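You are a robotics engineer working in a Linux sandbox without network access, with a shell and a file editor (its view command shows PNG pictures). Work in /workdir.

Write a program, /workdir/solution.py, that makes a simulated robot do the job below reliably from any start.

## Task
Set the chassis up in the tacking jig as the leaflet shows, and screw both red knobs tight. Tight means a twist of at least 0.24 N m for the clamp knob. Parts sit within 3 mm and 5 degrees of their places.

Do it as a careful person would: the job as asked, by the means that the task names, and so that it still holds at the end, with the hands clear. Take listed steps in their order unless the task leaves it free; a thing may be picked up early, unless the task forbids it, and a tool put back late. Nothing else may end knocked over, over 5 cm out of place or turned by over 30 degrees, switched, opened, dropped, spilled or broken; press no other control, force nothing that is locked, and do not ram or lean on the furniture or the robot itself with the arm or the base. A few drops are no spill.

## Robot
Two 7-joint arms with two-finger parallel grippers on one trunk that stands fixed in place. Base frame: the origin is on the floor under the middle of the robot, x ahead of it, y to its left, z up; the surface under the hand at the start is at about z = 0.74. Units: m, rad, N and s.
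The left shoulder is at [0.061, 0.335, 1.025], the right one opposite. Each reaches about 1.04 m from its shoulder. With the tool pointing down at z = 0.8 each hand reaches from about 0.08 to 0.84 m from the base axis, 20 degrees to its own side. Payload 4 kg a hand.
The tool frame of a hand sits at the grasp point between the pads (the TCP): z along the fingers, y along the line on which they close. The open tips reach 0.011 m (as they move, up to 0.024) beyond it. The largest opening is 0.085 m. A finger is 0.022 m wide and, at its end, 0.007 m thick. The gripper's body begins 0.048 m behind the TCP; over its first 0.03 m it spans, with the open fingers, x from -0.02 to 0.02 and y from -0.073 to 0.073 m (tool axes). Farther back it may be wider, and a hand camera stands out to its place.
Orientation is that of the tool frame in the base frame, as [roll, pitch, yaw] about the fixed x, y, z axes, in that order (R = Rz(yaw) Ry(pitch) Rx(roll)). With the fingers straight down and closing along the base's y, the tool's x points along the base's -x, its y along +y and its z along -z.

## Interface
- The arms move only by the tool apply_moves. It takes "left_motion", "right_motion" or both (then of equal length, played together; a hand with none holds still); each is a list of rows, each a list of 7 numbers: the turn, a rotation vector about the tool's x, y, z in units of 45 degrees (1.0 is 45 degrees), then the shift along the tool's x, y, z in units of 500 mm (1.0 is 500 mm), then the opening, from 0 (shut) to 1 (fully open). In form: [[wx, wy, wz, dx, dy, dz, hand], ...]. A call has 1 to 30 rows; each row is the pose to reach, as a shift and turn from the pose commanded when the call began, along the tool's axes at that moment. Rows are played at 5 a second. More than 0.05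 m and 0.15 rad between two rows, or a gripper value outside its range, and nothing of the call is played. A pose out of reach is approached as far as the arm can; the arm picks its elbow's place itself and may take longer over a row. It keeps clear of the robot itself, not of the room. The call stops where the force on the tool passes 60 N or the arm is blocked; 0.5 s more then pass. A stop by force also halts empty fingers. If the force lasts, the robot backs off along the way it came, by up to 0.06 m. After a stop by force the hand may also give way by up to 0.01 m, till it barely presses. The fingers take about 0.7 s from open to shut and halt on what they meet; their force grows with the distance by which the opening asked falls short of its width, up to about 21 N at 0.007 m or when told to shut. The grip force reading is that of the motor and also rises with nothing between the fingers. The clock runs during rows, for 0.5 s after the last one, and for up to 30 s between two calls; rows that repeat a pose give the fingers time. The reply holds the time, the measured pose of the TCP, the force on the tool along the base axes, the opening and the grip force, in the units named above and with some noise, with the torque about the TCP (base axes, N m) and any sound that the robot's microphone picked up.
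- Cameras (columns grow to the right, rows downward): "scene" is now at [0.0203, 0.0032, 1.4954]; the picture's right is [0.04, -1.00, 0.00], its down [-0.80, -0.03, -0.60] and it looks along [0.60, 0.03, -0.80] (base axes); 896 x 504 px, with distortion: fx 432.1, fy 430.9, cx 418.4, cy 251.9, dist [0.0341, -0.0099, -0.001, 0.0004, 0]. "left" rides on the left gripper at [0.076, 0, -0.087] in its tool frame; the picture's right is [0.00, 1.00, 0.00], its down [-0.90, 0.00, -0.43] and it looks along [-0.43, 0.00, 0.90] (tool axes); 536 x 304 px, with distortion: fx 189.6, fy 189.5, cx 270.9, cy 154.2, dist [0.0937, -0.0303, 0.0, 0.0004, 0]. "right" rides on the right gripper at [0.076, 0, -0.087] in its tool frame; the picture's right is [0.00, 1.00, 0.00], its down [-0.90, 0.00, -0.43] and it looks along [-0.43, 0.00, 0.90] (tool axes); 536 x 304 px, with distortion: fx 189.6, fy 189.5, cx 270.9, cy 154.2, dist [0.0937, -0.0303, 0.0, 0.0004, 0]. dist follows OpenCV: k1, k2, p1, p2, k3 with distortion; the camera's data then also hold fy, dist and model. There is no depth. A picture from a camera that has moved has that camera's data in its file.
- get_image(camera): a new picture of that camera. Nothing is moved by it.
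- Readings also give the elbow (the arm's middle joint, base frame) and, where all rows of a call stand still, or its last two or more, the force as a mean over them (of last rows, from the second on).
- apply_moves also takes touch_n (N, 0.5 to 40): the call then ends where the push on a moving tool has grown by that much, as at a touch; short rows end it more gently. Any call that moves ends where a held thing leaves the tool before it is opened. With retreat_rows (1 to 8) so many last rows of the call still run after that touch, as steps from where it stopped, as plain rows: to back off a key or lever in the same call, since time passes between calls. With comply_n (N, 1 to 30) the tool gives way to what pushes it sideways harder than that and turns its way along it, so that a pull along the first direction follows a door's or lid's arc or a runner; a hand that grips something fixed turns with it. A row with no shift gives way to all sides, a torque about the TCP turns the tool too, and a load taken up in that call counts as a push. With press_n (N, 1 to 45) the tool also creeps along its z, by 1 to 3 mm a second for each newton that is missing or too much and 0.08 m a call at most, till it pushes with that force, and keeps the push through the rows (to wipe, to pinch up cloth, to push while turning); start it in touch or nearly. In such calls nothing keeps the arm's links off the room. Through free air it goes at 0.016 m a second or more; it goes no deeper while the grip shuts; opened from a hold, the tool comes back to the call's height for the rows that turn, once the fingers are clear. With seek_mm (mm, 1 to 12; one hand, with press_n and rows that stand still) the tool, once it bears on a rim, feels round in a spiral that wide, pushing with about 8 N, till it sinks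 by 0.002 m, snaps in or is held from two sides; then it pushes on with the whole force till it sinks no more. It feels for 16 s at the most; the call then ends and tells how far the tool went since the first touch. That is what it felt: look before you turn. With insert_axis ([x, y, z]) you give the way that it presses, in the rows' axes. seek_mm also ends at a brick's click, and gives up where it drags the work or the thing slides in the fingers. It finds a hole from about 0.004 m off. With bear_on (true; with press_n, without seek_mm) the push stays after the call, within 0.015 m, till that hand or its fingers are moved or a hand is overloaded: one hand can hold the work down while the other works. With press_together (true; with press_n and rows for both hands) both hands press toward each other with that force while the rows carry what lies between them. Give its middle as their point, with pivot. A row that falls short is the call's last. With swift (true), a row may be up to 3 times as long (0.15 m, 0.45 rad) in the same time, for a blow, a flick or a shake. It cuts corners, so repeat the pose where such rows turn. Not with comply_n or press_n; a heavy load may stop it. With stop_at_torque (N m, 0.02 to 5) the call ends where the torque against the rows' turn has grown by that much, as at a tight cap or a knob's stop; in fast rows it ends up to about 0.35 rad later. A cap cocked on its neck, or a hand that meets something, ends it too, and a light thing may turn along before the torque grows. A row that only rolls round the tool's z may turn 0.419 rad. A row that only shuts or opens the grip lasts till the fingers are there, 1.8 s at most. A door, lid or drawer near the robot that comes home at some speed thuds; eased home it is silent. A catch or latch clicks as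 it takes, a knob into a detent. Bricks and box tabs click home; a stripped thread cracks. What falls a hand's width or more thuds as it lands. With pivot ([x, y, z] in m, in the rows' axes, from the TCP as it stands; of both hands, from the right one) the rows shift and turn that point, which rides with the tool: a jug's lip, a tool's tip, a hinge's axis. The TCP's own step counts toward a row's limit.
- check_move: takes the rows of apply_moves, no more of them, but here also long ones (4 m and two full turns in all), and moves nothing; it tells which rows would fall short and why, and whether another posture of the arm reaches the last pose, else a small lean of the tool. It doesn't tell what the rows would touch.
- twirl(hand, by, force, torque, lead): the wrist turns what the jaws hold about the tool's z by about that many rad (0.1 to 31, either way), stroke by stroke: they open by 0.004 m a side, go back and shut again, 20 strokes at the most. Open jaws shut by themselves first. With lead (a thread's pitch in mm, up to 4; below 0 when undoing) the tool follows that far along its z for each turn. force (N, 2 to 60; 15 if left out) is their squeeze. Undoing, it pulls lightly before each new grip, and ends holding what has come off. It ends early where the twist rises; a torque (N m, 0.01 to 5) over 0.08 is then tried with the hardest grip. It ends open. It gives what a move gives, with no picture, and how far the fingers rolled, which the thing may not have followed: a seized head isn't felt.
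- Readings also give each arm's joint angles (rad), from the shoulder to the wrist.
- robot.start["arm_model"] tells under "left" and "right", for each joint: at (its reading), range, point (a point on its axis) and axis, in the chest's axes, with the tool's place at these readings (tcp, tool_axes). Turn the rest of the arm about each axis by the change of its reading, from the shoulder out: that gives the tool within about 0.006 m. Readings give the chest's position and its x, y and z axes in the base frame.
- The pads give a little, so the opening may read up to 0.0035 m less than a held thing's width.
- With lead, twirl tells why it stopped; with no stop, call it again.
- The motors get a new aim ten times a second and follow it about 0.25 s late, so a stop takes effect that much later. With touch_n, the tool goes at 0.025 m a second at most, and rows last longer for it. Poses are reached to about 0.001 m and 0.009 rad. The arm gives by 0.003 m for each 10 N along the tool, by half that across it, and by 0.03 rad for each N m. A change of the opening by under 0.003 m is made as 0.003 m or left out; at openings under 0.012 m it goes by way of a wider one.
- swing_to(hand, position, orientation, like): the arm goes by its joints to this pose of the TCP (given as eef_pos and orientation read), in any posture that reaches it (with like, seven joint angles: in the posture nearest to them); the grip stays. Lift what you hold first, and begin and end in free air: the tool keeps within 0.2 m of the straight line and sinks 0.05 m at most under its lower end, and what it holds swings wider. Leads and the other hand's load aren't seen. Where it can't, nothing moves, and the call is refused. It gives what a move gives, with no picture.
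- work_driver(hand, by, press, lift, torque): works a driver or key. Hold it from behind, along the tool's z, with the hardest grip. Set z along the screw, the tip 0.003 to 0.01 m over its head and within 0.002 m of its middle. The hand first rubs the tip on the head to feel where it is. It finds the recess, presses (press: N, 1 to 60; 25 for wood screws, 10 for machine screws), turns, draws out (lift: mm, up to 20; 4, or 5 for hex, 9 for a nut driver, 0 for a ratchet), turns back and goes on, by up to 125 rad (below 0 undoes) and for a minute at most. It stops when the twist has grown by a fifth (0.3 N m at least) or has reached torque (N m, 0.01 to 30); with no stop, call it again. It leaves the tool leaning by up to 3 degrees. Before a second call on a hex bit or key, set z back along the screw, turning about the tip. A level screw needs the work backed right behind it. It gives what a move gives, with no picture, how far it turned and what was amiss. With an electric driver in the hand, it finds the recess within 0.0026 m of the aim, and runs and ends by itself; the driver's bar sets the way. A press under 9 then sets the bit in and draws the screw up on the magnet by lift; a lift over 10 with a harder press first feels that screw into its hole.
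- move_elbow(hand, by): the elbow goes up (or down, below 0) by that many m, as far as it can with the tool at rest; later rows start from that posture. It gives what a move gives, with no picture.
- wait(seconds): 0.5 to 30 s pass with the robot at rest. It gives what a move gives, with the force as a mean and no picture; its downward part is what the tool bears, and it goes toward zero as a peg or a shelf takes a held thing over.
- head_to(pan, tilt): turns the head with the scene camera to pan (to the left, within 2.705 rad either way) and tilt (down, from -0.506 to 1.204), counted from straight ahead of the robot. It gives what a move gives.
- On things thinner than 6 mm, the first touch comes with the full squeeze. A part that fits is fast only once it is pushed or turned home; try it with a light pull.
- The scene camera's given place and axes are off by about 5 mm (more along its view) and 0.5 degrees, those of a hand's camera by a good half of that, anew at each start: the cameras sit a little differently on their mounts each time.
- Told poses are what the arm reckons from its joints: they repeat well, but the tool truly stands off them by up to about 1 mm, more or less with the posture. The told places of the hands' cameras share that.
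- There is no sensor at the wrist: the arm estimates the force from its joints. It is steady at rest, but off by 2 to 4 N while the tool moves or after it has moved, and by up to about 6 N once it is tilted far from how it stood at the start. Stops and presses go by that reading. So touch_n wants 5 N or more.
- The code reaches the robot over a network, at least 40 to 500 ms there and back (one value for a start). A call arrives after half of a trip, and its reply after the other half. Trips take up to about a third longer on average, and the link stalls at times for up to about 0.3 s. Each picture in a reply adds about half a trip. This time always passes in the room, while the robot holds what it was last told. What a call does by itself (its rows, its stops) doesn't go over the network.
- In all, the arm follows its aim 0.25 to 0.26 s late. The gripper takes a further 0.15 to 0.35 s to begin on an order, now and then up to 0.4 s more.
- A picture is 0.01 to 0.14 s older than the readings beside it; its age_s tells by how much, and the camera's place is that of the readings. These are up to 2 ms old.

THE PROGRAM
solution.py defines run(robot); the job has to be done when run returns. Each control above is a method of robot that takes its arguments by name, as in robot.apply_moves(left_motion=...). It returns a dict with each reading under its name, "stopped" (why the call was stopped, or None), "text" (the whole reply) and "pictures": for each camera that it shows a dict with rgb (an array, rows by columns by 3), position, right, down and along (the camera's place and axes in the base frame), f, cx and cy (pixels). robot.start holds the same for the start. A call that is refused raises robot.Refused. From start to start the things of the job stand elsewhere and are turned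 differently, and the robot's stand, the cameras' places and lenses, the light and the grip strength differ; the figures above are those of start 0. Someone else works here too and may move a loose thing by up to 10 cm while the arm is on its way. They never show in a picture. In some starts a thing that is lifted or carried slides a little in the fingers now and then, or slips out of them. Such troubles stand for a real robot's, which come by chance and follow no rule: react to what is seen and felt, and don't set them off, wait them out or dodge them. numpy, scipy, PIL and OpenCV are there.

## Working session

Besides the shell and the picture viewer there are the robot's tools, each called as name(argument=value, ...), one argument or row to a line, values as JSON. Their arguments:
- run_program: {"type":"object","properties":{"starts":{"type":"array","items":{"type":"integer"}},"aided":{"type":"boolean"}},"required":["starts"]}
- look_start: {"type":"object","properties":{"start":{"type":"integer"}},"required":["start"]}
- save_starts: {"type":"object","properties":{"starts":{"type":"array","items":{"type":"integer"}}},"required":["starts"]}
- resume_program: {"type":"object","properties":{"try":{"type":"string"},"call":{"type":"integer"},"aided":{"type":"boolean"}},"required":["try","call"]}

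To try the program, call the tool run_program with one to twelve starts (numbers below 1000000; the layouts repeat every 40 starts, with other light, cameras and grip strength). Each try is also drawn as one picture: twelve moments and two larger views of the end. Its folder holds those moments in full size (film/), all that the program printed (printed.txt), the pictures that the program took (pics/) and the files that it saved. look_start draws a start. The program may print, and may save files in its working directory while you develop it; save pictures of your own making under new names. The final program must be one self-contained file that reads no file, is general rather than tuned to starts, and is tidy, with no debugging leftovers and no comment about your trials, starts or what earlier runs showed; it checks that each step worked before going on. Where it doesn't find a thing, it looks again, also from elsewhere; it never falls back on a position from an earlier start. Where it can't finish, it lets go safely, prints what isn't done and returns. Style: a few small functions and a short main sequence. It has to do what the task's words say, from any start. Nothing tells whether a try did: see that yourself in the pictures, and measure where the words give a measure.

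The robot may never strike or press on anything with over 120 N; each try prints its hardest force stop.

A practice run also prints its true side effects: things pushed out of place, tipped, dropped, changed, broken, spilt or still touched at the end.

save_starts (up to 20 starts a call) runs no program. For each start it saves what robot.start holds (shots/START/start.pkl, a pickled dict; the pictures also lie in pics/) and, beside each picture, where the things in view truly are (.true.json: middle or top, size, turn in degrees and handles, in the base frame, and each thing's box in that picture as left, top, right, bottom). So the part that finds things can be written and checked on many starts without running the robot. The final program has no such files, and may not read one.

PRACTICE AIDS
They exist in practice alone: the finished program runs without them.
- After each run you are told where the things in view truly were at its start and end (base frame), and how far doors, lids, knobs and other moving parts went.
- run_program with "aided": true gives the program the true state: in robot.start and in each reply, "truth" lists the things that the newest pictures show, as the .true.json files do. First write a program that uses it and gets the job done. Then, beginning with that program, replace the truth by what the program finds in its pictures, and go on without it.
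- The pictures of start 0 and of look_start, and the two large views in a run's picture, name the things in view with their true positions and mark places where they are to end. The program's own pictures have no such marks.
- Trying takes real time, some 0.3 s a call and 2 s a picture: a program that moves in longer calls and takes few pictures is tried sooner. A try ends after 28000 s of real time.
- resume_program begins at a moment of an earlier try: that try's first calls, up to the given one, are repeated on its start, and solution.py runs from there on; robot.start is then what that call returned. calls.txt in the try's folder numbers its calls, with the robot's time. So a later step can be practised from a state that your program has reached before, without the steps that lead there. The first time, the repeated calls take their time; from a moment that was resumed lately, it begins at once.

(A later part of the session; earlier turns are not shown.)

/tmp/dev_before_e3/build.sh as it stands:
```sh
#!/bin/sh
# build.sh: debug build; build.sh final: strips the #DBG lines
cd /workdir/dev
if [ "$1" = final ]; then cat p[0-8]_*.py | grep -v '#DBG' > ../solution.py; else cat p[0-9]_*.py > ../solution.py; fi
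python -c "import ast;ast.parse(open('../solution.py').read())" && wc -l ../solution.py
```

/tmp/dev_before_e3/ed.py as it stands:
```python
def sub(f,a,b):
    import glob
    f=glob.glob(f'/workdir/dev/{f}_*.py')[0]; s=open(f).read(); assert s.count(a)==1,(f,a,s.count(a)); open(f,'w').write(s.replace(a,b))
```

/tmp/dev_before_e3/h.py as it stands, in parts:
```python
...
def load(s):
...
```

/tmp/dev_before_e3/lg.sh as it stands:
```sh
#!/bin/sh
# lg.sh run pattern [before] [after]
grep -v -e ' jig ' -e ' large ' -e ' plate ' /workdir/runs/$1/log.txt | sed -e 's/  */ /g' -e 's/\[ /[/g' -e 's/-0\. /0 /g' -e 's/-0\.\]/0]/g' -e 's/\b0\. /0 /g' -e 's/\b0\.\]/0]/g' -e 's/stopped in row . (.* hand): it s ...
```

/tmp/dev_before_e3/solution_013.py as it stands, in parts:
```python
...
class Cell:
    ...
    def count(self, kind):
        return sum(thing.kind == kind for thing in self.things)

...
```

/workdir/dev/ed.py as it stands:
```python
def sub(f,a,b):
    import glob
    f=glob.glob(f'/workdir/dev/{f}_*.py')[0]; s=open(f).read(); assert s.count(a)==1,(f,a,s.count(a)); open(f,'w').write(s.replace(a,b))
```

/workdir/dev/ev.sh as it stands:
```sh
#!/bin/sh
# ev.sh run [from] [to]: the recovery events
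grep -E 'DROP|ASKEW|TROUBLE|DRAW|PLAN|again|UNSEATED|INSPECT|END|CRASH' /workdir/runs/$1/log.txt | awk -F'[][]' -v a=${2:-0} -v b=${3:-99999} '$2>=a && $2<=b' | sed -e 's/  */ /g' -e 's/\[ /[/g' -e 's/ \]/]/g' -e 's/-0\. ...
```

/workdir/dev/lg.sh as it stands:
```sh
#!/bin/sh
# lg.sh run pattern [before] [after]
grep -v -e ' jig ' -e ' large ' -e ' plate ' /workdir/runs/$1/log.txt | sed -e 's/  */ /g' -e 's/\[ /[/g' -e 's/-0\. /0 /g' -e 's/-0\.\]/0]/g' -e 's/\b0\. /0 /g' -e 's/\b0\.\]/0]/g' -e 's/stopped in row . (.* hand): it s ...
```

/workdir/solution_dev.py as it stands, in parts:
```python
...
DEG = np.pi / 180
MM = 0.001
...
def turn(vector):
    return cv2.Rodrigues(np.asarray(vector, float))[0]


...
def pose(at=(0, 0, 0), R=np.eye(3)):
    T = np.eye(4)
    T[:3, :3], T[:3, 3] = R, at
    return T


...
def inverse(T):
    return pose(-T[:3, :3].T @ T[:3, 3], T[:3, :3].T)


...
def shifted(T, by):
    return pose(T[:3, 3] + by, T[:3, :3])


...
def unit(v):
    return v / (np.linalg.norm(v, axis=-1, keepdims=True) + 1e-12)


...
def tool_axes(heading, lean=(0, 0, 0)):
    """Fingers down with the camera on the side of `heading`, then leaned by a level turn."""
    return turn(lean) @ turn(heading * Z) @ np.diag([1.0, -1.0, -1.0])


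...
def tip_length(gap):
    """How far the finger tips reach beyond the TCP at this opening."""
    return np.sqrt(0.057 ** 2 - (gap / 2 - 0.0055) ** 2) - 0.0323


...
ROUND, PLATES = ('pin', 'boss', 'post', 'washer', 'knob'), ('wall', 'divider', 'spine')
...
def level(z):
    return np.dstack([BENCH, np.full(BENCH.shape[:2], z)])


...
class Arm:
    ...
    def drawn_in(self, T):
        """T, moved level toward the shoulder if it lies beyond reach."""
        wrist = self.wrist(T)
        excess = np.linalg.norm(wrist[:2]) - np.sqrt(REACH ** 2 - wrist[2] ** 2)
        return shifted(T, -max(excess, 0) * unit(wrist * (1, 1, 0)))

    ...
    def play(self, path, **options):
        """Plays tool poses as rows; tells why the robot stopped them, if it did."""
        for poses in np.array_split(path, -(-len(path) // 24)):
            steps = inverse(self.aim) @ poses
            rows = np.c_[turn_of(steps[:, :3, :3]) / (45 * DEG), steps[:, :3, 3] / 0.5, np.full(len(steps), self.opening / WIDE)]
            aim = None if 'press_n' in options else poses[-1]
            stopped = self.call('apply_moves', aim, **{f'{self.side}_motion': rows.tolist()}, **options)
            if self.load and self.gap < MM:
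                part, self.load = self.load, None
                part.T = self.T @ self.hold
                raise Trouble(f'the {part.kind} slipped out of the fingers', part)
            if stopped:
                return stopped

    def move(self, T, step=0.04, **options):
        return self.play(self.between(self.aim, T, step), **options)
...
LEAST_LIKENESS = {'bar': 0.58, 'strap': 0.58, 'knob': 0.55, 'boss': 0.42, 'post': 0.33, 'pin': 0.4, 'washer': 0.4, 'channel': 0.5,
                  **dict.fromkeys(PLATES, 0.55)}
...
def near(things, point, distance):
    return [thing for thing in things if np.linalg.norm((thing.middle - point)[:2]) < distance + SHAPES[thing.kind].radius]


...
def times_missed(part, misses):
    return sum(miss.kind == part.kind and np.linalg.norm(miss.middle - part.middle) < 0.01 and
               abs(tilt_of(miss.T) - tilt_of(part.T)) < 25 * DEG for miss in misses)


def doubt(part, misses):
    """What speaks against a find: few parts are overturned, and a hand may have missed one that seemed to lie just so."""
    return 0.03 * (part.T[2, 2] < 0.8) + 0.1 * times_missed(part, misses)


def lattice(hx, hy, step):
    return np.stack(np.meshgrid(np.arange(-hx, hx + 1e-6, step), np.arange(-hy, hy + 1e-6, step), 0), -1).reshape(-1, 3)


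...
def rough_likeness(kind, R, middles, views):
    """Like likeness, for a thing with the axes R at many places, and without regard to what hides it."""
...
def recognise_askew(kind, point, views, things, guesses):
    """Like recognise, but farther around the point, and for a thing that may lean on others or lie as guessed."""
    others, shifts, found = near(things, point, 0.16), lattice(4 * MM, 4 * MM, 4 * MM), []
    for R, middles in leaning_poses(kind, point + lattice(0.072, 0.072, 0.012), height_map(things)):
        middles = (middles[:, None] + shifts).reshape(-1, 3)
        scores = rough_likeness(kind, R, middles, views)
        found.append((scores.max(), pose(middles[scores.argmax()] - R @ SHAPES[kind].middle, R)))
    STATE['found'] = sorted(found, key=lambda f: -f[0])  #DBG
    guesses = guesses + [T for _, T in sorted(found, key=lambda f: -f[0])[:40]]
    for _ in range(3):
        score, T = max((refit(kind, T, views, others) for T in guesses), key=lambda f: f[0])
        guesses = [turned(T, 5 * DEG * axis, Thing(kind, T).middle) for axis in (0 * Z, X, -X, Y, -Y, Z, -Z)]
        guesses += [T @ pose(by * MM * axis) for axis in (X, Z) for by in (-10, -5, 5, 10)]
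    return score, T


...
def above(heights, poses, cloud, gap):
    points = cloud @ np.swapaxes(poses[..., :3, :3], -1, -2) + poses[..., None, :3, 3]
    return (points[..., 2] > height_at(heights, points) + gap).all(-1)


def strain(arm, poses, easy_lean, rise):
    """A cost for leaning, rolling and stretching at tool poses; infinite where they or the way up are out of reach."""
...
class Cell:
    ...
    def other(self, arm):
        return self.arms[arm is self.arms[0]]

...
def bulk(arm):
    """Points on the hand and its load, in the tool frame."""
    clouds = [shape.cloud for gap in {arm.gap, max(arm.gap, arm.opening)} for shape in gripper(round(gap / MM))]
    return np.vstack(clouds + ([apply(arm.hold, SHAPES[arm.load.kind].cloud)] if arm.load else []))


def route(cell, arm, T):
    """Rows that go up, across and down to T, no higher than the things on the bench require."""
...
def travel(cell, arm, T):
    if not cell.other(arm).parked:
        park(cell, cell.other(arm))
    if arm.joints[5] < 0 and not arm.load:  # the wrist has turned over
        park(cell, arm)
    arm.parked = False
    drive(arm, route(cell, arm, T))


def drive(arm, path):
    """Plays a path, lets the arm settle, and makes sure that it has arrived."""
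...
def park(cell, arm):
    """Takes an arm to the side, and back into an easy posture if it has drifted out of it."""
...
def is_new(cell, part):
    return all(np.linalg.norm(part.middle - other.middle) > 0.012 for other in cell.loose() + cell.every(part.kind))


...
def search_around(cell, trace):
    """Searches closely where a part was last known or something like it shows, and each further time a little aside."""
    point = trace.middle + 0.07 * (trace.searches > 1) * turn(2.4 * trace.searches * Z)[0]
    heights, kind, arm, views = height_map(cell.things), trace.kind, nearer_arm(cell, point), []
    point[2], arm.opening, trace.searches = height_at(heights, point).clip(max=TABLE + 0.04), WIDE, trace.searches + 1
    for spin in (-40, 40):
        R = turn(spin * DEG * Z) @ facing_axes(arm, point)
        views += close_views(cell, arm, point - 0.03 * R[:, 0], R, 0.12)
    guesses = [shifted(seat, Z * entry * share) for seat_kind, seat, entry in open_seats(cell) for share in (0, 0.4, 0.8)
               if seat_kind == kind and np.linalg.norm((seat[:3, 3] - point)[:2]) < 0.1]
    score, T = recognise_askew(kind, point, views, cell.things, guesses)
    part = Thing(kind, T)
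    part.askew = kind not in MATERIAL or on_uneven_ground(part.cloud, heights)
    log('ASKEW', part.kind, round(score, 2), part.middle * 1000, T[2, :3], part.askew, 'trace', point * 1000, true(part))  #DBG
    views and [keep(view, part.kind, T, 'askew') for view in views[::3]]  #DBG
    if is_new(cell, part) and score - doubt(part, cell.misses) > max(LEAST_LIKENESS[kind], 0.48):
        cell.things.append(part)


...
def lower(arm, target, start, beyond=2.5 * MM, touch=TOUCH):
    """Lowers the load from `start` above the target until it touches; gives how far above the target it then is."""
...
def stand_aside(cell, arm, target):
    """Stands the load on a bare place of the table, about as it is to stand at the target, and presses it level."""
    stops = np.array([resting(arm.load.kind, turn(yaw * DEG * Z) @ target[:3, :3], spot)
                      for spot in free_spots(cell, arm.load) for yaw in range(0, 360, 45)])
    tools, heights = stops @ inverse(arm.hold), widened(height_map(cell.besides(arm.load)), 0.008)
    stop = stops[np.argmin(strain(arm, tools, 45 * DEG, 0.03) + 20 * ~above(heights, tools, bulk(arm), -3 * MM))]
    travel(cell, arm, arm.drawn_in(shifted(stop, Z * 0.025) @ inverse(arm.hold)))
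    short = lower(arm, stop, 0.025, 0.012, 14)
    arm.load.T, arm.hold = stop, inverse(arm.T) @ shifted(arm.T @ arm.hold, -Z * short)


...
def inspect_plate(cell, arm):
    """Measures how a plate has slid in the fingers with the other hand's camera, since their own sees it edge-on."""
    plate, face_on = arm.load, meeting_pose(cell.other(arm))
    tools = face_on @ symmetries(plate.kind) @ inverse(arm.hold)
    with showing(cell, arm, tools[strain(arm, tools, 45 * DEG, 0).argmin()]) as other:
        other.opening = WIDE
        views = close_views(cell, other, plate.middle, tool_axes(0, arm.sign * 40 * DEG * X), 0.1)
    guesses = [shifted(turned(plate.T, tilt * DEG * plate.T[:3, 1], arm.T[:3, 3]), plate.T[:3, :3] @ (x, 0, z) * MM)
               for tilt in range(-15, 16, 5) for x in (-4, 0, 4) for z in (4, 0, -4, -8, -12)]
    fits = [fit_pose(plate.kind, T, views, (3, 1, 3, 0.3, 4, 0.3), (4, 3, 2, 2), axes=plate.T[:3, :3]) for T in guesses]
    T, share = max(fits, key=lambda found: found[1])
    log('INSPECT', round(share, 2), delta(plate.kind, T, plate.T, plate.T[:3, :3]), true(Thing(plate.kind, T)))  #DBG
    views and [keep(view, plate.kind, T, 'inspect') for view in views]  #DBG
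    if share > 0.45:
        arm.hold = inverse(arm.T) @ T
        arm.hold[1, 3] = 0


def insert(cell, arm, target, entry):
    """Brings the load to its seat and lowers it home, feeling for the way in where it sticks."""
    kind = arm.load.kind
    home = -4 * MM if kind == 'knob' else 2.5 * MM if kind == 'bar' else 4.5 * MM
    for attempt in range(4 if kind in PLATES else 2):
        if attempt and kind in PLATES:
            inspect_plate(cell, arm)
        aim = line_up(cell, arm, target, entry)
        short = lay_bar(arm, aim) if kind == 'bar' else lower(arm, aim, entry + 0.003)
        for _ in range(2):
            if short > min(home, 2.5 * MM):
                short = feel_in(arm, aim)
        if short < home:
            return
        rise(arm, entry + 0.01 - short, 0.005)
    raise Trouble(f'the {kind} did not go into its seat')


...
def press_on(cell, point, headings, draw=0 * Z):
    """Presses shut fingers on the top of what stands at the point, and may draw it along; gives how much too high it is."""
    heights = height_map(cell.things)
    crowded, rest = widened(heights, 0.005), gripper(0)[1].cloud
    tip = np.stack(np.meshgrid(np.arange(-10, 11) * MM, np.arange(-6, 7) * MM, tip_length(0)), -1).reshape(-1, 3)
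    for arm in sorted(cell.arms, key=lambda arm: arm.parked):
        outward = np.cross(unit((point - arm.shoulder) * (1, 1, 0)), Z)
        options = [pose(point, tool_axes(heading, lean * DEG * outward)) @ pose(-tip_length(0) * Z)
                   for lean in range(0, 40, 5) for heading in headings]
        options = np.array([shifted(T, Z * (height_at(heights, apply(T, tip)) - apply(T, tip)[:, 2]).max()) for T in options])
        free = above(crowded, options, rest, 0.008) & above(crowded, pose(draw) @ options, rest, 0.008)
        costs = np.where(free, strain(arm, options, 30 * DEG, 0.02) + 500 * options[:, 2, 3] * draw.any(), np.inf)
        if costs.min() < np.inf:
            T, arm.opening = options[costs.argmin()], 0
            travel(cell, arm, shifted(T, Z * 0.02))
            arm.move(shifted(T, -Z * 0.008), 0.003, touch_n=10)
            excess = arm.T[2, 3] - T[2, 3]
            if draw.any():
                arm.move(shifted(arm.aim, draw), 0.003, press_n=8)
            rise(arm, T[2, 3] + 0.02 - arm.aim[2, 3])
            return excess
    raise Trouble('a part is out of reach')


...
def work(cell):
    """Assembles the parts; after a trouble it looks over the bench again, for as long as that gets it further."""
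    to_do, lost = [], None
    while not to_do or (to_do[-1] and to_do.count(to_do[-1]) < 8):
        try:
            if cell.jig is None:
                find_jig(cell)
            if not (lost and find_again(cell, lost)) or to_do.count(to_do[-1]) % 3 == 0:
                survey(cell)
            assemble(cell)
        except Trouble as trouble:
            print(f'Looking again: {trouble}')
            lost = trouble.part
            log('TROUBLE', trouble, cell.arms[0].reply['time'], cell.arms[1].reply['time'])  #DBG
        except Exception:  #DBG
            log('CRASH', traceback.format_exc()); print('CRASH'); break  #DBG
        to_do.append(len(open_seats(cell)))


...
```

```bash
cd /workdir/dev; W=175 ./ev.sh 020_start38 | sed -e 's/lean .*swing [0-9]* //' | grep -v seek | cut -c1-140 | awk -F'[][]' '$2>=100 && $2<=620' | sed -n 1,130p
```

```text
[120] again bar 0.82 [-0.16 0.17 -0.36] tilt 90 2 TRUE [-0.6 0.4 0.3] t90
[120] PLAN bar left 1.25 from [0.33 -0.2 0.75] to [0.34 -0.03 0.75] stop 985.5
[122] again bar 0.84 [6.76 6.4 1.44] tilt 90 2 TRUE [-0.8 -0.4 0.6] t90
[124] again bar 0.83 [-0.22 0.03 -0.35] tilt 90 2 TRUE [-0.5 -0.4 0.9] t90
[124] PLAN bar left 1.23 from [0.35 -0.02 0.75] to [0.33 -0.19 0.75] stop 1021.7
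[126] again bar 0.9 [-10.98 -12.05 0.04] tilt 0 2 TRUE [-1. 0.1 0] t180
[126] PLAN bar left 1.28 from [0.32 -0.2 0.75] to [0.62 -0.02 0.76] seat 1046.7
[130] again pin 0.67 [0.09 0.17 -0.31] tilt 0 2 TRUE [-1.5 -0.3 0.2] t0
[130] PLAN pin left 0.58 from [0.76 0.06 0.76] to [0.6 0.1 0.75] seat 1112.7
[136] again pin 0.66 [-1.18 0.41 -0.17] tilt 0 2 TRUE [-0.2 -1.2 0.1] t0
[136] PLAN pin right 0.18 from [0.57 -0.15 0.76] to [0.64 0 0.75] seat 1152.0
[136] TROUBLE the pin slipped
[140] ASKEW pin 0.53 [581.44 -179.46 749.57] [0 1. 0.06] False tr [572.26 -153.29 740.] TRUE [0.6 -0.5 -1.6] t90
[142] again pin 0.57 [1.87 -0.37 -1.46] tilt 90 2 TRUE [-1.3 -0.2 -0.1] t90
[142] PLAN pin left 3.43 from [0.58 -0.18 0.75] to [0.39 -0.01 0.74] stop 1221.3
[144] again pin 0.68 [-1.79 -1.27 -0.07] tilt 0 2 TRUE [0.8 0.3 0.1] t0
[144] PLAN pin right 0.18 from [0.39 -0.01 0.76] to [0.64 0 0.75] seat 1277.0
[150] again channel 0.94 [-0.31 -0.31 0.27] tilt 0 2 TRUE [-1.6 -0.4 -0.3] t0
[150] PLAN channel left 0.11 from [0.36 0.26 0.76] to [0.62 0.05 0.77] seat 1315.2
[156] again boss 0.85 [-0.48 -0.42 -0.81] tilt 0 2 TRUE [-0.6 -0.4 0.1] t0
[156] PLAN boss left 0.08 from [0.46 0.01 0.75] to [0.6 0.1 0.77] seat 1349.0
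[162] again boss 0.77 [-1.59 -0.23 -0.58] tilt 0 2 TRUE [-0.1 -0.2 0] t0
[162] PLAN boss right 0.08 from [0.47 -0.15 0.75] to [0.64 0 0.77] seat 1386.7
[168] again wall 1.0 [-0.06 0.14 0.14] tilt 0 2 TRUE [-0.9 0 -0.1] t0
[168] PLAN wall left 3.16 from [0.67 0.38 0.77] to [0.62 0.12 0.77] seat 1425.8
[172] again wall 0.99 [-0.08 0.17 0.03] tilt 0 2 TRUE [-1.2 -0.7 0] t0
[172] PLAN wall left 3.11 from [0.66 0.41 0.77] to [0.62 -0.02 0.77] seat 1472.3
[176] again divider 0.96 [-0.12 0.3 -0.31] tilt 0 2 TRUE [-1.7 -0.7 0.3] t0
[176] PLAN divider left 0.06 from [0.69 0.3 0.77] to [0.62 0.07 0.77] seat 1518.9
[180] again divider 0.99 [0.04 -0.05 0.18] tilt 0 2 TRUE [-2.1 -0.1 -0.2] t0
[180] PLAN divider left 0.06 from [0.68 0.34 0.77] to [0.62 0.03 0.77] seat 1563.9
[184] again spine 0.96 [-0.29 0.16 -0.39] tilt 0 2 TRUE [-0.8 -0.6 0.4] t0
[184] PLAN spine left 0.19 from [0.76 0.38 0.77] to [0.62 0.05 0.77] seat 1608.7
[188] again post 0.77 [1.29 -0.06 0.24] tilt 0 2 TRUE [-1.4 -0.2 0.7] t0
[188] PLAN post left 0.12 from [0.47 -0.06 0.77] to [0.62 0.18 0.75] seat 1652.7
[188] DROP post mid0.77 [581.48 183.73 848.47]
[188] TROUBLE the post slipped
[192] ASKEW post 0.73 [582.05 174.75 768.96] [0.12 0.99 0.01] True tr [581.41 184.03 759.74] TRUE [-1.1 -0.7 0] t90
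[194] again post 0.6 [-2.84 -0.05 -2.] tilt 88 2 TRUE [1.8 -0.7 2.] t90
[194] PLAN post right 1.38 from [0.58 0.17 0.77] to [0.49 0.02 0.75] stop 1719.6
[196] again post 0.77 [2.29 0.23 -0.04] tilt 90 2 TRUE [-2.3 -0.2 0.2] t90
[196] PLAN post left 3.37 from [0.46 0 0.75] to [0.38 0.02 0.74] stop 1757.6
[198] again post 0.76 [-0.15 0.72 0.09] tilt 0 2 TRUE [-0.9 -0.7 0.9] t0
[198] PLAN post left 0.12 from [0.38 0.02 0.77] to [0.62 0.18 0.75] seat 1782.9
[204] again post 0.49 [-0.37 0.58 0.04] tilt 0 2 TRUE [0.7 -0.7 0.9] t0
[204] PLAN post right 0.18 from [0.77 -0.13 0.77] to [0.62 -0.08 0.75] seat 1827.0
[204] DROP post mid0.05 [746.54 -124.48 837.67]
[204] TROUBLE the post slipped
[208] ASKEW post 0.57 [739.89 -147.65 766.95] [-0.03 1. 0.02] True tr [746.27 -123.7 740.] TRUE [1.1 -1.4 0.1] t90
[210] again post 0.65 [-0.27 -0.63 -0.68] tilt 89 2 TRUE [1.4 -0.7 0.7] t90
[210] PLAN post right 3.41 from [0.74 -0.15 0.77] to [0.46 0 0.74] stop 1877.5
[212] again post 0.81 [0.97 -0.46 0.15] tilt 0 2 TRUE [0 -0.5 0.8] t0
[212] PLAN post right 0.1 from [0.46 0 0.77] to [0.62 -0.08 0.75] seat 1911.5
[218] again strap 0.91 [0.24 0.02 -0.21] tilt 0 2 TRUE [-1.7 -0.3 0.1] t0
[218] PLAN strap left 0.21 from [0.46 0.09 0.74] to [0.62 0.15 0.81] seat 1953.8
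[218] DROP strap mid0.82 [621.41 153.72 869.05]
[218] TROUBLE the strap slipped
[222] ASKEW strap 0.8 [621.53 154.78 812.2] [0 -0.01 1.] True tr [621.57 154.61 780.] TRUE [-1.5 0.2 0.8] t0
[224] again strap 0.78 [-0.4 0.32 0.37] tilt 1 2 TRUE [-1.1 -0.1 0.4] t0
[224] PLAN strap left 0.17 from [0.62 0.16 0.81] to [0.45 0 0.74] stop 2025.8
[226] again strap 0.91 [0.3 -0.34 0.04] tilt 0 2 TRUE [-1.3 0.3 0] t0
[226] PLAN strap left 0.17 from [0.45 0 0.75] to [0.62 0.15 0.81] seat 2047.9
[232] again strap 0.9 [1.91 -1.11 -1.79] tilt 0 2 TRUE [44.1 473.1 68.4] t0
[232] PLAN strap right 0.2 from [0.58 -0.32 0.74] to [0.62 -0.06 0.81] seat 2089.4
[232] DROP strap mid0.42 [595.62 -205.63 869.32]
[232] TROUBLE the strap slipped
[236] ASKEW strap 0.91 [597.01 -205.83 745.23] [0.01 0.06 -1.] False tr [595.51 -205.44 740.] TRUE [24. 360.8 67.8] t0
[238] again strap 0.91 [0 0.56 0.01] tilt 0 2 TRUE [24. 360.3 67.8] t0
[238] PLAN strap right 0.2 from [0.6 -0.21 0.75] to [0.62 -0.06 0.81] seat 2157.0
[244] again washer 0.58 [-0.12 0.23 0.3] tilt 0 2 TRUE [0.6 -1. -0.2] t0
[244] PLAN washer right 0.23 from [0.7 -0.27 0.77] to [0.62 0.15 0.82] seat 2190.8
[244] TROUBLE the fingers did not get hold of the washer 2082.6 2199.6
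[248] ASKEW washer 0.6 [697.93 -327.33 768.52] [0 0.06 1.] True tr [698.36 -274.96 766.] TRUE [-0.9 61.3 -2.5] t31
[270] again washer 0.64 [0.97 -0.08 5.72] tilt 24 2 TRUE [0.8 -0.6 0.3] t31
[270] PLAN washer right 0.91 from [0.7 -0.27 0.77] to [0.46 0 0.74] stop 2303.7
[272] again washer 0.75 [1. -1.18 0.11] tilt 0 2 TRUE [-1. 0.2 -0.1] t0
[272] PLAN washer left 0.51 from [0.46 0 0.74] to [0.62 0.15 0.82] seat 2344.6
[272] DROP washer mid0.71 [581.57 153.33 869.72]
[272] TROUBLE the washer slipped
[276] ASKEW washer 0.72 [582.38 154.18 761.14] [-0.01 0 1.] False tr [581.63 153.51 759.74] TRUE [-1.4 -0.2 0.9] t0
[276] DRAW washer [582.38 154.18 761.14] [-40. 0 0] 33.4965
[276] TROUBLE a part is out of reach 2376.8 2334.8
[294] DRAW washer [582.53 154.25 761.88] [-40. 0 0] 33.305
[294] TROUBLE a part is out of reach 2416.7 2453.6
[318] DRAW washer [582.24 154.11 761.88] [-40. 0 0] 33.4437
[318] TROUBLE a part is out of reach 2557.6 2540.3
[346] ASKEW washer 0.71 [582.3 154.17 761.32] [0 0 1.] False tr [582.24 154.11 759.74] TRUE [-1.3 -0.2 0.7] t0
[350] ASKEW washer 0.76 [582.3 154.3 762.02] [0 -0.03 1.] False tr [653.91 123.98 769.74] TRUE [-1.3 -0.3 0] t0
[374] again washer 0.19 [5.02 -5.48 0.03] tilt 0 2 TRUE [18. -34.1 0] t0
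[374] TROUBLE the washer is no longer where it was 2794.9 2771.3
[402] ASKEW washer 0.72 [582.27 154.13 761.66] [0 0.01 1.] False tr [582.24 154.11 759.74] TRUE [-1.3 -0.1 0.3] t0
[406] ASKEW washer 0.72 [582.43 154.35 761.65] [-0.01 0.03 1.] False tr [653.91 123.98 769.74] TRUE [-1.4 -0.3 0.3] t0
[410] ASKEW washer 0.68 [582.3 153.93 761.48] [-0.02 0.06 1.] False tr [557.96 193.61 764.74] TRUE [-1.3 0.1 0.5] t0
[434] again washer 0.6 [-0.12 -0.03 0.16] tilt 0 2 TRUE [-117.7 481.1 -6.1] t0
[434] PLAN washer right 0.23 from [0.7 -0.33 0.77] to [0.62 0.15 0.82] seat 3049.6
[434] TROUBLE the washer slipped
[438] ASKEW washer 0.78 [650.95 -270.14 743.29] [-0.03 -0.04 1.] False tr [646.14 -198.56 740.] TRUE [-69.9 424.1 18.7] t0
[464] ASKEW washer 0.74 [651.07 -270.11 742.73] [0.01 -0.02 1.] True tr [646.14 -198.56 740.] TRUE [-70.1 424.1 19.3] t0
[468] ASKEW washer 0.69 [582.03 154.02 761.47] [-0.01 -0.03 1.] False tr [588.37 223.84 740.] TRUE [-1. 0 0.5] t0
[472] ASKEW washer 0.67 [581.94 154.18 761.04] [0 0.01 1.] False tr [660.04 193.71 759.74] TRUE [-0.9 -0.2 1.] t0
[496] again washer 0.71 [0.41 0.61 -0.51] tilt 0 2 TRUE [-70.8 423.6 20.] t0
[496] PLAN washer right 1.36 from [0.65 -0.27 0.74] to [0.62 0.15 0.82] seat 3351.5
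[500] TROUBLE no washer was found 3337.1 3379.6
[526] ASKEW washer 0.43 [666.32 -210.02 748.5] [0 1. -0.01] True tr [652.27 -128.82 740.] TRUE [-85.3 364. 13.5] t0
[530] ASKEW washer 0.7 [582.35 154.23 761.72] [0 -0.04 1.] False tr [624.83 98.55 769.74] TRUE [-1.3 -0.2 0.3] t0
[534] ASKEW washer 0.49 [660.18 115.7 805.66] [-0.04 0.99 -0.11] True tr [696.5 68.42 740.] TRUE [-79.2 38.3 -43.7] t0
[556] TROUBLE no washer was found 3648.4 3641.5
[582] ASKEW washer 0.37 [668.44 -314.38 740.93] [0 1. -0.1] True tr [688.73 -254.11 758.] TRUE [-87.4 468.4 21.1] t0
[586] ASKEW washer 0.59 [582.49 153.92 761.1] [0.01 0.03 1.] False tr [513.32 166.31 740.] TRUE [-1.5 0.1 0.9] t0
[590] ASKEW washer 0.72 [582.24 154.29 761.56] [0.01 0.06 1.] False tr [584.98 136.18 759.74] TRUE [-1.2 -0.3 0.4] t0
[612] TROUBLE no washer was found 3899.2 3906.4
```

```bash
cd /workdir/dev; W=175 ./ev.sh 020_start15 | sed -e 's/lean .*swing [0-9]* //' | grep -v seek | cut -c1-130 | awk -F'[][]' '$2<=192' | sed -n 1,95p; W=220 ./lg.sh 020_start15 'did not get hold of the bar|channel did not go' 7 0 | cut -c1-170
```

```text
[28] again bar 0.9 [-1.02 -1.29 1.11] tilt 0 2 TRUE [0.4 1.5 -0.2] t0
[28] PLAN bar left 1.31 from [0.44 -0.03 0.75] to [0.62 0.12 0.76] seat 170.4
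[28] TROUBLE the fingers did not get hold of the bar 180.5 158.9
[32] ASKEW bar 0.84 [481.45 -77.8 746.2] [0 0.01 1.] False tr [437.58 -27.53 740.] TRUE [-0.5 0.8 -0.2] t0
[34] again bar 0.9 [-1.32 -1.25 -0.12] tilt 0 2 TRUE [0.9 2. -0.1] t0
[34] PLAN bar left 1.31 from [0.48 -0.08 0.75] to [0.62 0.12 0.76] seat 243.7
[34] DROP bar mid0.18 [524.15 -26.27 836.99]
[34] TROUBLE the bar slipped
[38] ASKEW bar 0.78 [510.2 -17.76 744.17] [0 -0.04 -1.] True tr [524.04 -26.91 740.] TRUE [-0.2 -0.2 1.8] t180
[40] again bar 0.85 [0.15 -0.7 1.53] tilt 178 2 TRUE [-0.4 0.5 0.3] t180
[40] PLAN bar right 0.16 from [0.51 -0.02 0.75] to [0.38 -0.01 0.74] stop 319.1
[42] again bar 0.86 [0.42 0.67 -0.31] tilt 0 2 TRUE [-0.4 0.3 0.3] t180
[42] PLAN bar right 1.28 from [0.38 -0.01 0.75] to [0.62 0.12 0.76] seat 342.4
[46] again bar 0.85 [-0.46 -0.39 0.34] tilt 0 2 
[46] PLAN bar right 1.28 from [0.55 -0.23 0.75] to [0.62 -0.02 0.76] seat 412.4
[46] DROP bar mid0.97 [620.03 -22.91 873.02]
[46] TROUBLE the bar slipped
[50] ASKEW bar 0.69 [619.35 -22.71 761.45] [0.04 -0.04 -1.] True tr [620.22 -22.92 755.77] 
[52] again bar 0.81 [-0.28 0 1.87] tilt 176 2 
[52] PLAN bar right 1.16 from [0.62 -0.02 0.76] to [0.43 -0.04 0.74] stop 481.4
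[54] again bar 0.85 [0.2 -0.07 -0.43] tilt 0 2 
[54] PLAN bar right 1.27 from [0.43 -0.04 0.75] to [0.62 -0.02 0.76] seat 506.6
[58] again pin 0.67 [-0.55 -0.03 -0.38] tilt 0 2 
[58] PLAN pin right 0.18 from [0.57 -0.42 0.76] to [0.6 0.1 0.75] seat 585.6
[58] DROP pin mid0.39 [553.18 -205.3 837.7]
[58] TROUBLE the pin slipped
[62] ASKEW pin 0.48 [532.41 -232.6 749.8] [0.08 1. -0.03] False tr [553.36 -204.7 740.] 
[86] again pin 0.57 [1.16 0.21 -0.14] tilt 90 2 
[86] PLAN pin right 3.02 from [0.53 -0.23 0.75] to [0.46 0 0.74] stop 761.9
[88] again pin 0.7 [0.7 -0.71 -0.33] tilt 0 2 
[88] PLAN pin right 0.17 from [0.46 0 0.76] to [0.6 0.1 0.75] seat 792.5
[94] again pin 0.6 [-0.46 -0.26 -0.04] tilt 0 2 
[94] PLAN pin right 0.18 from [0.38 -0.42 0.76] to [0.64 0 0.75] seat 828.0
[94] DROP pin mid0.93 [626.34 -26.5 872.76]
[94] TROUBLE the pin slipped
[98] ASKEW pin 0.67 [625.87 -28.26 789.74] [-0.06 0.16 0.99] True tr [625.98 -26.45 767.77] 
[100] again pin 0.54 [-0.3 0.27 -1.14] tilt 1 2 
[100] PLAN pin right 0.04 from [0.63 -0.03 0.79] to [0.46 0 0.74] stop 884.1
[102] again pin 0.67 [0.39 -0.11 -0.26] tilt 0 2 
[102] PLAN pin right 0.18 from [0.46 0 0.76] to [0.64 0 0.75] seat 908.0
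[108] again channel 0.92 [-0.48 -0.25 0.26] tilt 0 2 
[108] PLAN channel left 0.1 from [0.37 0.25 0.76] to [0.62 0.05 0.77] seat 957.3
[108] DROP channel mid0.19 [427.73 204.76 869.86]
[108] TROUBLE the channel slipped
[112] ASKEW channel 0.81 [424.8 201.6 760.3] [0 0 1.] True tr [427.54 204.64 740.] 
[114] again channel 0.8 [-0.01 -0.02 0.18] tilt 0 2 
[114] PLAN channel left 0.06 from [0.42 0.2 0.76] to [0.4 -0.07 0.74] stop 1007.2
[116] again channel 0.9 [-0.71 -0.5 0.45] tilt 0 2 
[116] PLAN channel left 0.1 from [0.39 -0.07 0.76] to [0.62 0.05 0.77] seat 1033.5
[120] TROUBLE the channel did not go into its seat 1141.2 949.7
[138] again channel 0.9 [-0.32 -0.28 0.2] tilt 0 2 TRUE [0.1 1.1 -0.2] t0
[138] PLAN channel left 0.1 from [0.4 0.23 0.76] to [0.62 0.05 0.77] seat 1236.5
[144] again boss 0.85 [-1.59 -1.34 -0.1] tilt 0 2 TRUE [0.8 1.7 0.1] t0
[144] PLAN boss left 0.08 from [0.47 -0.23 0.75] to [0.6 0.1 0.77] seat 1272.6
[144] DROP boss mid0.27 [502.1 -140.58 833.95]
[144] TROUBLE the boss slipped
[148] ASKEW boss 0.74 [507.16 -136.73 748.] [-0.01 0.01 -1.] False tr [502.42 -139.69 740.] TRUE [-1.2 0.7 0] t0
[150] again boss 0.73 [-1.24 -1.36 -0.18] tilt 0 2 TRUE [0.1 2.1 0.2] t0
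[150] PLAN boss left 0.08 from [0.51 -0.14 0.75] to [0.6 0.1 0.77] seat 1334.3
[156] again boss 0.6 [-0.66 -0.46 -0.2] tilt 0 2 TRUE [-0.5 0.9 -0.1] t0
[156] PLAN boss right 0.13 from [0.76 -0.32 0.77] to [0.64 0 0.77] seat 1374.3
[156] DROP boss mid0.96 [644.14 0.55 834.76]
[156] TROUBLE the boss slipped
[160] ASKEW boss 0.66 [644.01 -0.18 779.78] [-0.06 0 1.] True tr [643.7 1.11 780.] TRUE [0 2.2 -1.8] t0
[162] again boss 0.62 [1.44 0.98 0.38] tilt 3 2 TRUE [-1.5 1.2 -2.2] t0
[162] PLAN boss right 0.06 from [0.65 0 0.78] to [0.46 0 0.74] stop 1439.8
[164] again boss 0.84 [-0.41 -1.34 -0.15] tilt 0 2 TRUE [-0.6 0.3 0.1] t0
[164] PLAN boss right 0.06 from [0.46 0 0.75] to [0.64 0 0.77] seat 1463.3
[170] again wall 1.0 [-0.4 -0.13 0.17] tilt 0 2 TRUE [-0.4 2. -0.2] t0
[170] PLAN wall left 3.09 from [0.64 0.36 0.77] to [0.62 0.12 0.77] seat 1503.5
[174] again wall 0.98 [-0.57 -0.29 0.1] tilt 0 2 TRUE [-0.2 2.2 -0.1] t0
[174] PLAN wall left 3.11 from [0.64 0.4 0.77] to [0.62 -0.02 0.77] seat 1552.5
[178] again divider 1.0 [-0.36 -0.32 0.2] tilt 0 2 TRUE [-0.3 2.3 -0.2] t0
[178] PLAN divider left 0.06 from [0.63 0.29 0.77] to [0.62 0.07 0.77] seat 1603.0
[178] TROUBLE the divider slipped
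[182] ASKEW divider 0.78 [569.69 215.04 761.32] [0 0.27 -0.96] True tr [585.74 143.48 759.77] TRUE [4.3 26. -20.3] t90
[184] again divider 0.54 [1.28 0.66 -1.32] tilt 164 2 TRUE [3. 25.3 -19.] t90
[184] PLAN divider left 1.43 from [0.57 0.22 0.76] to [0.43 -0.05 0.77] stop 1669.9
[184] TROUBLE the fingers did not get hold of the divider 1679.6 1496.2
[188] ASKEW divider 0.88 [573.97 238.82 741.64] [0 1. -0.01] True tr [570.97 215.7 740.] TRUE [0 2.2 -0.6] t90
[190] again divider 0.82 [0.15 -0.05 0.15] tilt 91 2 TRUE [-0.1 2.2 -0.8] t90
[190] PLAN divider left 1.27 from [0.57 0.24 0.74] to [0.45 0 0.89] stop 1728.6
[190] TROUBLE the fingers did not get hold of the divider 1739.9 1496.2
[26] small boss 0.73 [0.76 -0.32 0.77] 0; 0.71 [0.47 -0.23 0.75] 0;
[26] small post 0.84 [0.58 -0.46 0.77] 0; 0.74 [0.72 -0.41 0.77] 0;
[26] small pin 0.75 [0.57 -0.42 0.76] 0; 0.67 [0.38 -0.42 0.76] 0; 0.38 [0.34 0.33 0.76] 0;
[28] again bar 0.9 [-1.02 -1.29 1.11] tilt 0 2 TRUE [0.4 1.5 -0.2] t0
[28] PLAN bar left 1.31 lean [-7.5 -7.5] head -97 [-24. 0 6.5] swing 0 from [0.44 -0.03 0.75] to [0.62 0.12 0.76] seat 170.4
[28] down [-0.53 -0.56 -0.22] None
[28] gap 0.0 [0.5 -0.9 0.1]
[28] TROUBLE the fingers did not get hold of the bar 180.5 158.9
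--
[119] hold 0.65 [-0.04 -0.15 -0.06][0.6 -0.2 0 ] 0.002 TRUE [1.1 1.5 -9.5] t1
[120] hold 0.56 [-0.03 0.18 1.56][-0.9 0.1 0.1] 0.002 TRUE [0.6 1.6 -7.7] t1
[120] lower [-0.34 0.19 8.4 ] [0.48 -0.05 0.02] [0.1 -0.6 -2.6] True
[120] seek [-2.67 -1.19 9.13] [3.2 -0.1 -1.4] SANK
[120] seek [-0.49 0.43 9.03] [0.5 0.8 5.3] None
[120] redrive left [-0.5 -1.2 -2.77] [0.11 0.97 -0.84 1.31 0.76 1.13 0.56]
[120] lower [0.27 -0.32 8.23] [0.17 0 -0.12] [-0.2 0.8 -0.4] True
[120] TROUBLE the channel did not go into its seat 1141.2 949.7
```

```bash
cd /workdir/dev; cat > /tmp/e2.py <<'EOF'
import sys; sys.path.insert(0, '/workdir/dev')
from ed import sub
sub('p3', '''            if stopped:
                return stopped

    def move''', '''            if stopped or self.aim is self.T:
                return stopped

    def move''')
sub('p6', '''    if not cell.other(arm).parked:
        park(cell, cell.other(arm))
    if arm.joints[5] < 0 and not arm.load:  # the wrist has turned over
        park(cell, arm)
    arm.parked = False
    drive(arm, route(cell, arm, T))
''', '''    """Takes an arm to T with the other one out of its way; a wrist that has turned over is first set right at the side."""
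    if not cell.other(arm).parked:
        park(cell, cell.other(arm))
    for last_try in (False, True):
        if arm.joints[5] < 0:
            park(cell, arm)
        arm.parked = False
        try:
            return drive(arm, route(cell, arm, T))
        except Trouble as trouble:
            if last_try or trouble.part or arm.joints[5] >= 0:
                raise
''')
sub('p8', '''    stop = stops[np.argmin(strain(arm, tools, 45 * DEG, 0.03) + 20 * ~above(heights, tools, bulk(arm), -3 * MM))]
    travel(cell, arm, arm.drawn_in(shifted(stop, Z * 0.025) @ inverse(arm.hold)))
    short = lower(arm, stop, 0.025, 0.012, 14)
    arm.load.T, arm.hold = stop, inverse(arm.T) @ shifted(arm.T @ arm.hold, -Z * short)
''', '''    for stop in stops[np.argsort(strain(arm, tools, 45 * DEG, 0.03) + 20 * ~above(heights, tools, bulk(arm), -3 * MM))[:3]]:
        with contextlib.suppress(Trouble):
            if arm.load:
                travel(cell, arm, arm.drawn_in(shifted(stop, Z * 0.025) @ inverse(arm.hold)))
                lower(arm, stop, 0.025, 0.012, 14)
                arm.load.T = stop
            return
''')
sub('p8', '''    """Stands the load on a bare place of the table, about as it is to stand at the target, and presses it level."""''',
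 '''    """Stands the load on a bare place of the table, tilted as it is at the target."""''')
sub('p8', "if attempt and kind in PLATES:", "if kind in PLATES and (attempt or arm.load.askew):")
sub('p8', "for x in (-4, 0, 4) for z in (4, 0, -4, -8, -12)]", "for x in range(-8, 9, 4) for z in range(-12, 9, 4)]")
sub('p8', '''        outward = np.cross(unit((point - arm.shoulder) * (1, 1, 0)), Z)
        options = [pose(point, tool_axes(heading, lean * DEG * outward)) @ pose(-tip_length(0) * Z)
                   for lean in range(0, 40, 5) for heading in headings]
''', '''        outward = np.cross(unit((point - arm.shoulder) * (1, 1, 0)), Z)
        leans = [lean * DEG * turn(way * DEG * Z) @ outward for lean in range(0, 50 if draw.any() else 40, 5)
                 for way in (range(0, 360, 45) if draw.any() else [0])]
        options = [pose(point, tool_axes(heading, lean)) @ pose(-tip_length(0) * Z) for lean in leans for heading in headings]
''')
sub('p8', "to_do.count(to_do[-1]) < 8", "to_do.count(to_do[-1]) < 12")
sub('p4', '''    return 0.03 * (part.T[2, 2] < 0.8) + 0.1 * times_missed(part, misses)''', '''    return 0.03 * (part.T[2, 2] < 0.8) + 0.1 * min(times_missed(part, misses), 2)''')
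sub('p4', '''    others, shifts, found = near(things, point, 0.16), lattice(4 * MM, 4 * MM, 4 * MM), []
''', '''    others, shifts, found = near(things, point, 0.16), lattice(4 * MM, 4 * MM, 4 * MM), []
    twins = [other.middle for other in others if other.kind == kind]
''')
sub('p4', '''        scores = rough_likeness(kind, R, middles, views)
''', '''        scores = rough_likeness(kind, R, middles, views) - sum(np.linalg.norm(middles - twin, axis=1) < 0.015 for twin in twins)
''')
sub('p7', '''    if is_new(cell, part) and score - doubt(part, cell.misses) > max(LEAST_LIKENESS[kind], 0.48):
''', '''    edge_on = kind in PLATES and abs(T[2, 1]) < 0.5  # any straight edge looks much like that
    if is_new(cell, part) and score - doubt(part, cell.misses) > max(LEAST_LIKENESS[kind], 0.46) + 0.2 * edge_on / trace.searches:
''')
EOF
python /tmp/e2.py; ./build.sh; cat h.py | head -40; grep -h -B3 'hold' ../runs/0{18,19,20}_*/log.txt | grep -A3 'PLAN channel' | grep hold | awk '{print $3}' | tr '\n' ' '; W=200 ./lg.sh 020_start15 '^\[11[6-9]\]'
```

```text
1938 ../solution.py
import pickle,json,time,sys,glob,os
sys.path.insert(0,'/workdir/dev')
from show import sheet
exec(compile(''.join(open(f).read() for f in sorted(glob.glob('/workdir/dev/p[0-9]_*.py'))),'/workdir/solution_dev.py','exec'))
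open('/workdir/solution_dev.py','w').write(''.join(open(f).read() for f in sorted(glob.glob('/workdir/dev/p[0-9]_*.py'))))
np.set_printoptions(precision=3,suppress=True,linewidth=170)
NAMES={'chassis channel':'channel','spine plate':'spine','vented end wall':'wall','arched divider':'divider','copper backing bar':'bar','locating pin':'pin','weld boss':'boss','heel post':'post','clamp strap':'strap','thick washer':'washer','clamp knob':'knob'}
STARTS=[0,5,7,9,10,15,18,22,24,25,26,38,39]
def load(s):
    f=[f for f in sorted(glob.glob(f'/workdir/runs/01[0-2]_start{s}/shots.pkl'))][-1]
    S=pickle.load(open(f,'rb')); mounts={k:np.zeros(6) for k in ('left','right','scene')}
    V=[]; truth=[]
    for p in S:
        v=View(p,mounts[p['side']],p['T'],p['gap']); v.side=p['side']; v.tag=p['tag']; V.append(v)
        for t in p['truth'] or []:
            k=NAMES.get(t['name'],t['name'])
            if not any(u['kind']==k and np.allclose(u['centre'],t['centre'],atol=0.004) for u in truth): truth.append(dict(t,kind=k))
    return V,truth
def overlay(v,P,scale=4,margin=10,size=None):
    u=v.project(P); lo=np.maximum(u.min(0)-margin,0).astype(int); hi=np.minimum(u.max(0)+margin,v.size).astype(int)
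    if size: scale=size/max(hi-lo)
    im=cv2.resize(v.rgb[lo[1]:hi[1],lo[0]:hi[0]].astype(np.uint8),None,fx=scale,fy=scale,interpolation=cv2.INTER_CUBIC)
    for p in (u-lo+.5)*scale-.5: cv2.circle(im,(int(p[0]*16),int(p[1]*16)),14,(255,0,255),-1,cv2.LINE_AA,4)
    return im
def loadcal(s):
    V,truth=load(s); out,m=pickle.load(open(f'/tmp/cal{s}.pkl','rb'))
    for v in V: v.mount[:]=m[v.side]
    return V,truth,out
def rect(v,o,ex,ey,w,h,res=0.001,step=0.05):
    a=np.arange(-w/2,w/2,res); b=np.arange(-h/2,h/2,res); A,B=np.meshgrid(a,b)
    im=sample(v.rgb,v.project(np.array(o)+A[...,None]*ex+B[...,None]*ey)).astype(np.uint8)
    for k in range(-20,21):
        x=int(round((k*step+w/2)/res)); y=int(round((k*step+h/2)/res)); c=(255,0,0) if k==0 else (0,255,255)
        if 0<=x<im.shape[1]: im[::5,x]=c
        if 0<=y<im.shape[0]: im[y,::5]=c
    return im
class FakeRobot:
    def __init__(s,st): s.start=pickle.load(open(f'/workdir/shots/{st}/start.pkl','rb'))
0.91 0.89 0.97 0.96 0.93 0.93 0.83 0.95 0.86 0.66 0.96 0.9 0.92 0.95 [116] again channel 0.9 [-0.71 -0.5 0.45] tilt 0 2 
[116] PLAN channel left 0.1 lean [0 0] head -45 [0 49. 15.] swing 0 from [0.39 -0.07 0.76] to [0.62 0.05 0.77] seat 1033.5
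[116] down [0.27 -0.68 -0.06] None
[116] gap 0.002 [0.9 -0.3 0.7]
[117] hold 0.66 [0.04 0.35 -0.66][0.2 0.2 0.2] 0.002 
[118] hold 0.55 [0.23 0.54 2.01][-1.4 -0.8 -0.2] 0.002 
[118] lower [0.24 0.03 9.78] [0.46 -0.27 -0.04] [-0.1 -0.1 -1.4] True
[118] seek [0.46 -1.36 9.78] [-1.6 4.5 2.9] None
[118] seek [-1.84 0.15 10.91] [3.7 -1.2 3.6] None
[118] redrive left [-1.9 -0.1 -6.19] [0.1 0.99 -0.87 1.32 0.81 1.16 0.56]
[119] hold 0.65 [-0.04 -0.15 -0.06][0.6 -0.2 0 ] 0.002 TRUE [1.1 1.5 -9.5] t1
```

```bash
cd /workdir/dev; ls; wc -l p[0-9]_*.py; cat build.sh; cat py.sh
```

```text
arm1.py
bak013
bak016
bak018
bak020
build.sh
cal0.pkl
core0.py
dbg.py
e3.py
e4.py
ed.py
ev.sh
fitlib.py
geo.py
h.py
jigs.pkl
lg.sh
lk.py
m1.py
m2.py
p0_head.py
p1_shapes.py
p2_vision.py
p3_arm.py
p4_find.py
p5_plan.py
p6_move.py
p7_survey.py
p8_work.py
p9_debug.py
py.sh
show.py
smoke.py
solution_013.py
solution_016.py
solution_018.py
t1.py
t10.py
t11.py
t12.py
t2.py
t20.py
t21.py
t22.py
t23.py
t24.py
t25.py
t26.py
t27.py
t28.py
t3.py
t4.py
t4b.py
t4c.py
t5.py
t6.py
t7.py
t8.py
t9.py
x_drop.py
x_fine.py
x_pinch.py
x_survey.py
   89 p0_head.py
  175 p1_shapes.py
  221 p2_vision.py
  113 p3_arm.py
  253 p4_find.py
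  188 p5_plan.py
  120 p6_move.py
  177 p7_survey.py
  574 p8_work.py
   28 p9_debug.py
 1938 total
#!/bin/sh
# build.sh: debug build; build.sh final: strips the #DBG lines
cd /workdir/dev
if [ "$1" = final ]; then cat p[0-8]_*.py | grep -v '#DBG' > ../solution.py; else cat p[0-9]_*.py > ../solution.py; fi
python -c "import ast;ast.parse(open('../solution.py').read())" && wc -l ../solution.py
#!/bin/sh
PYTHONPATH=/workdir/dev:$PYTHONPATH python "$@"
```

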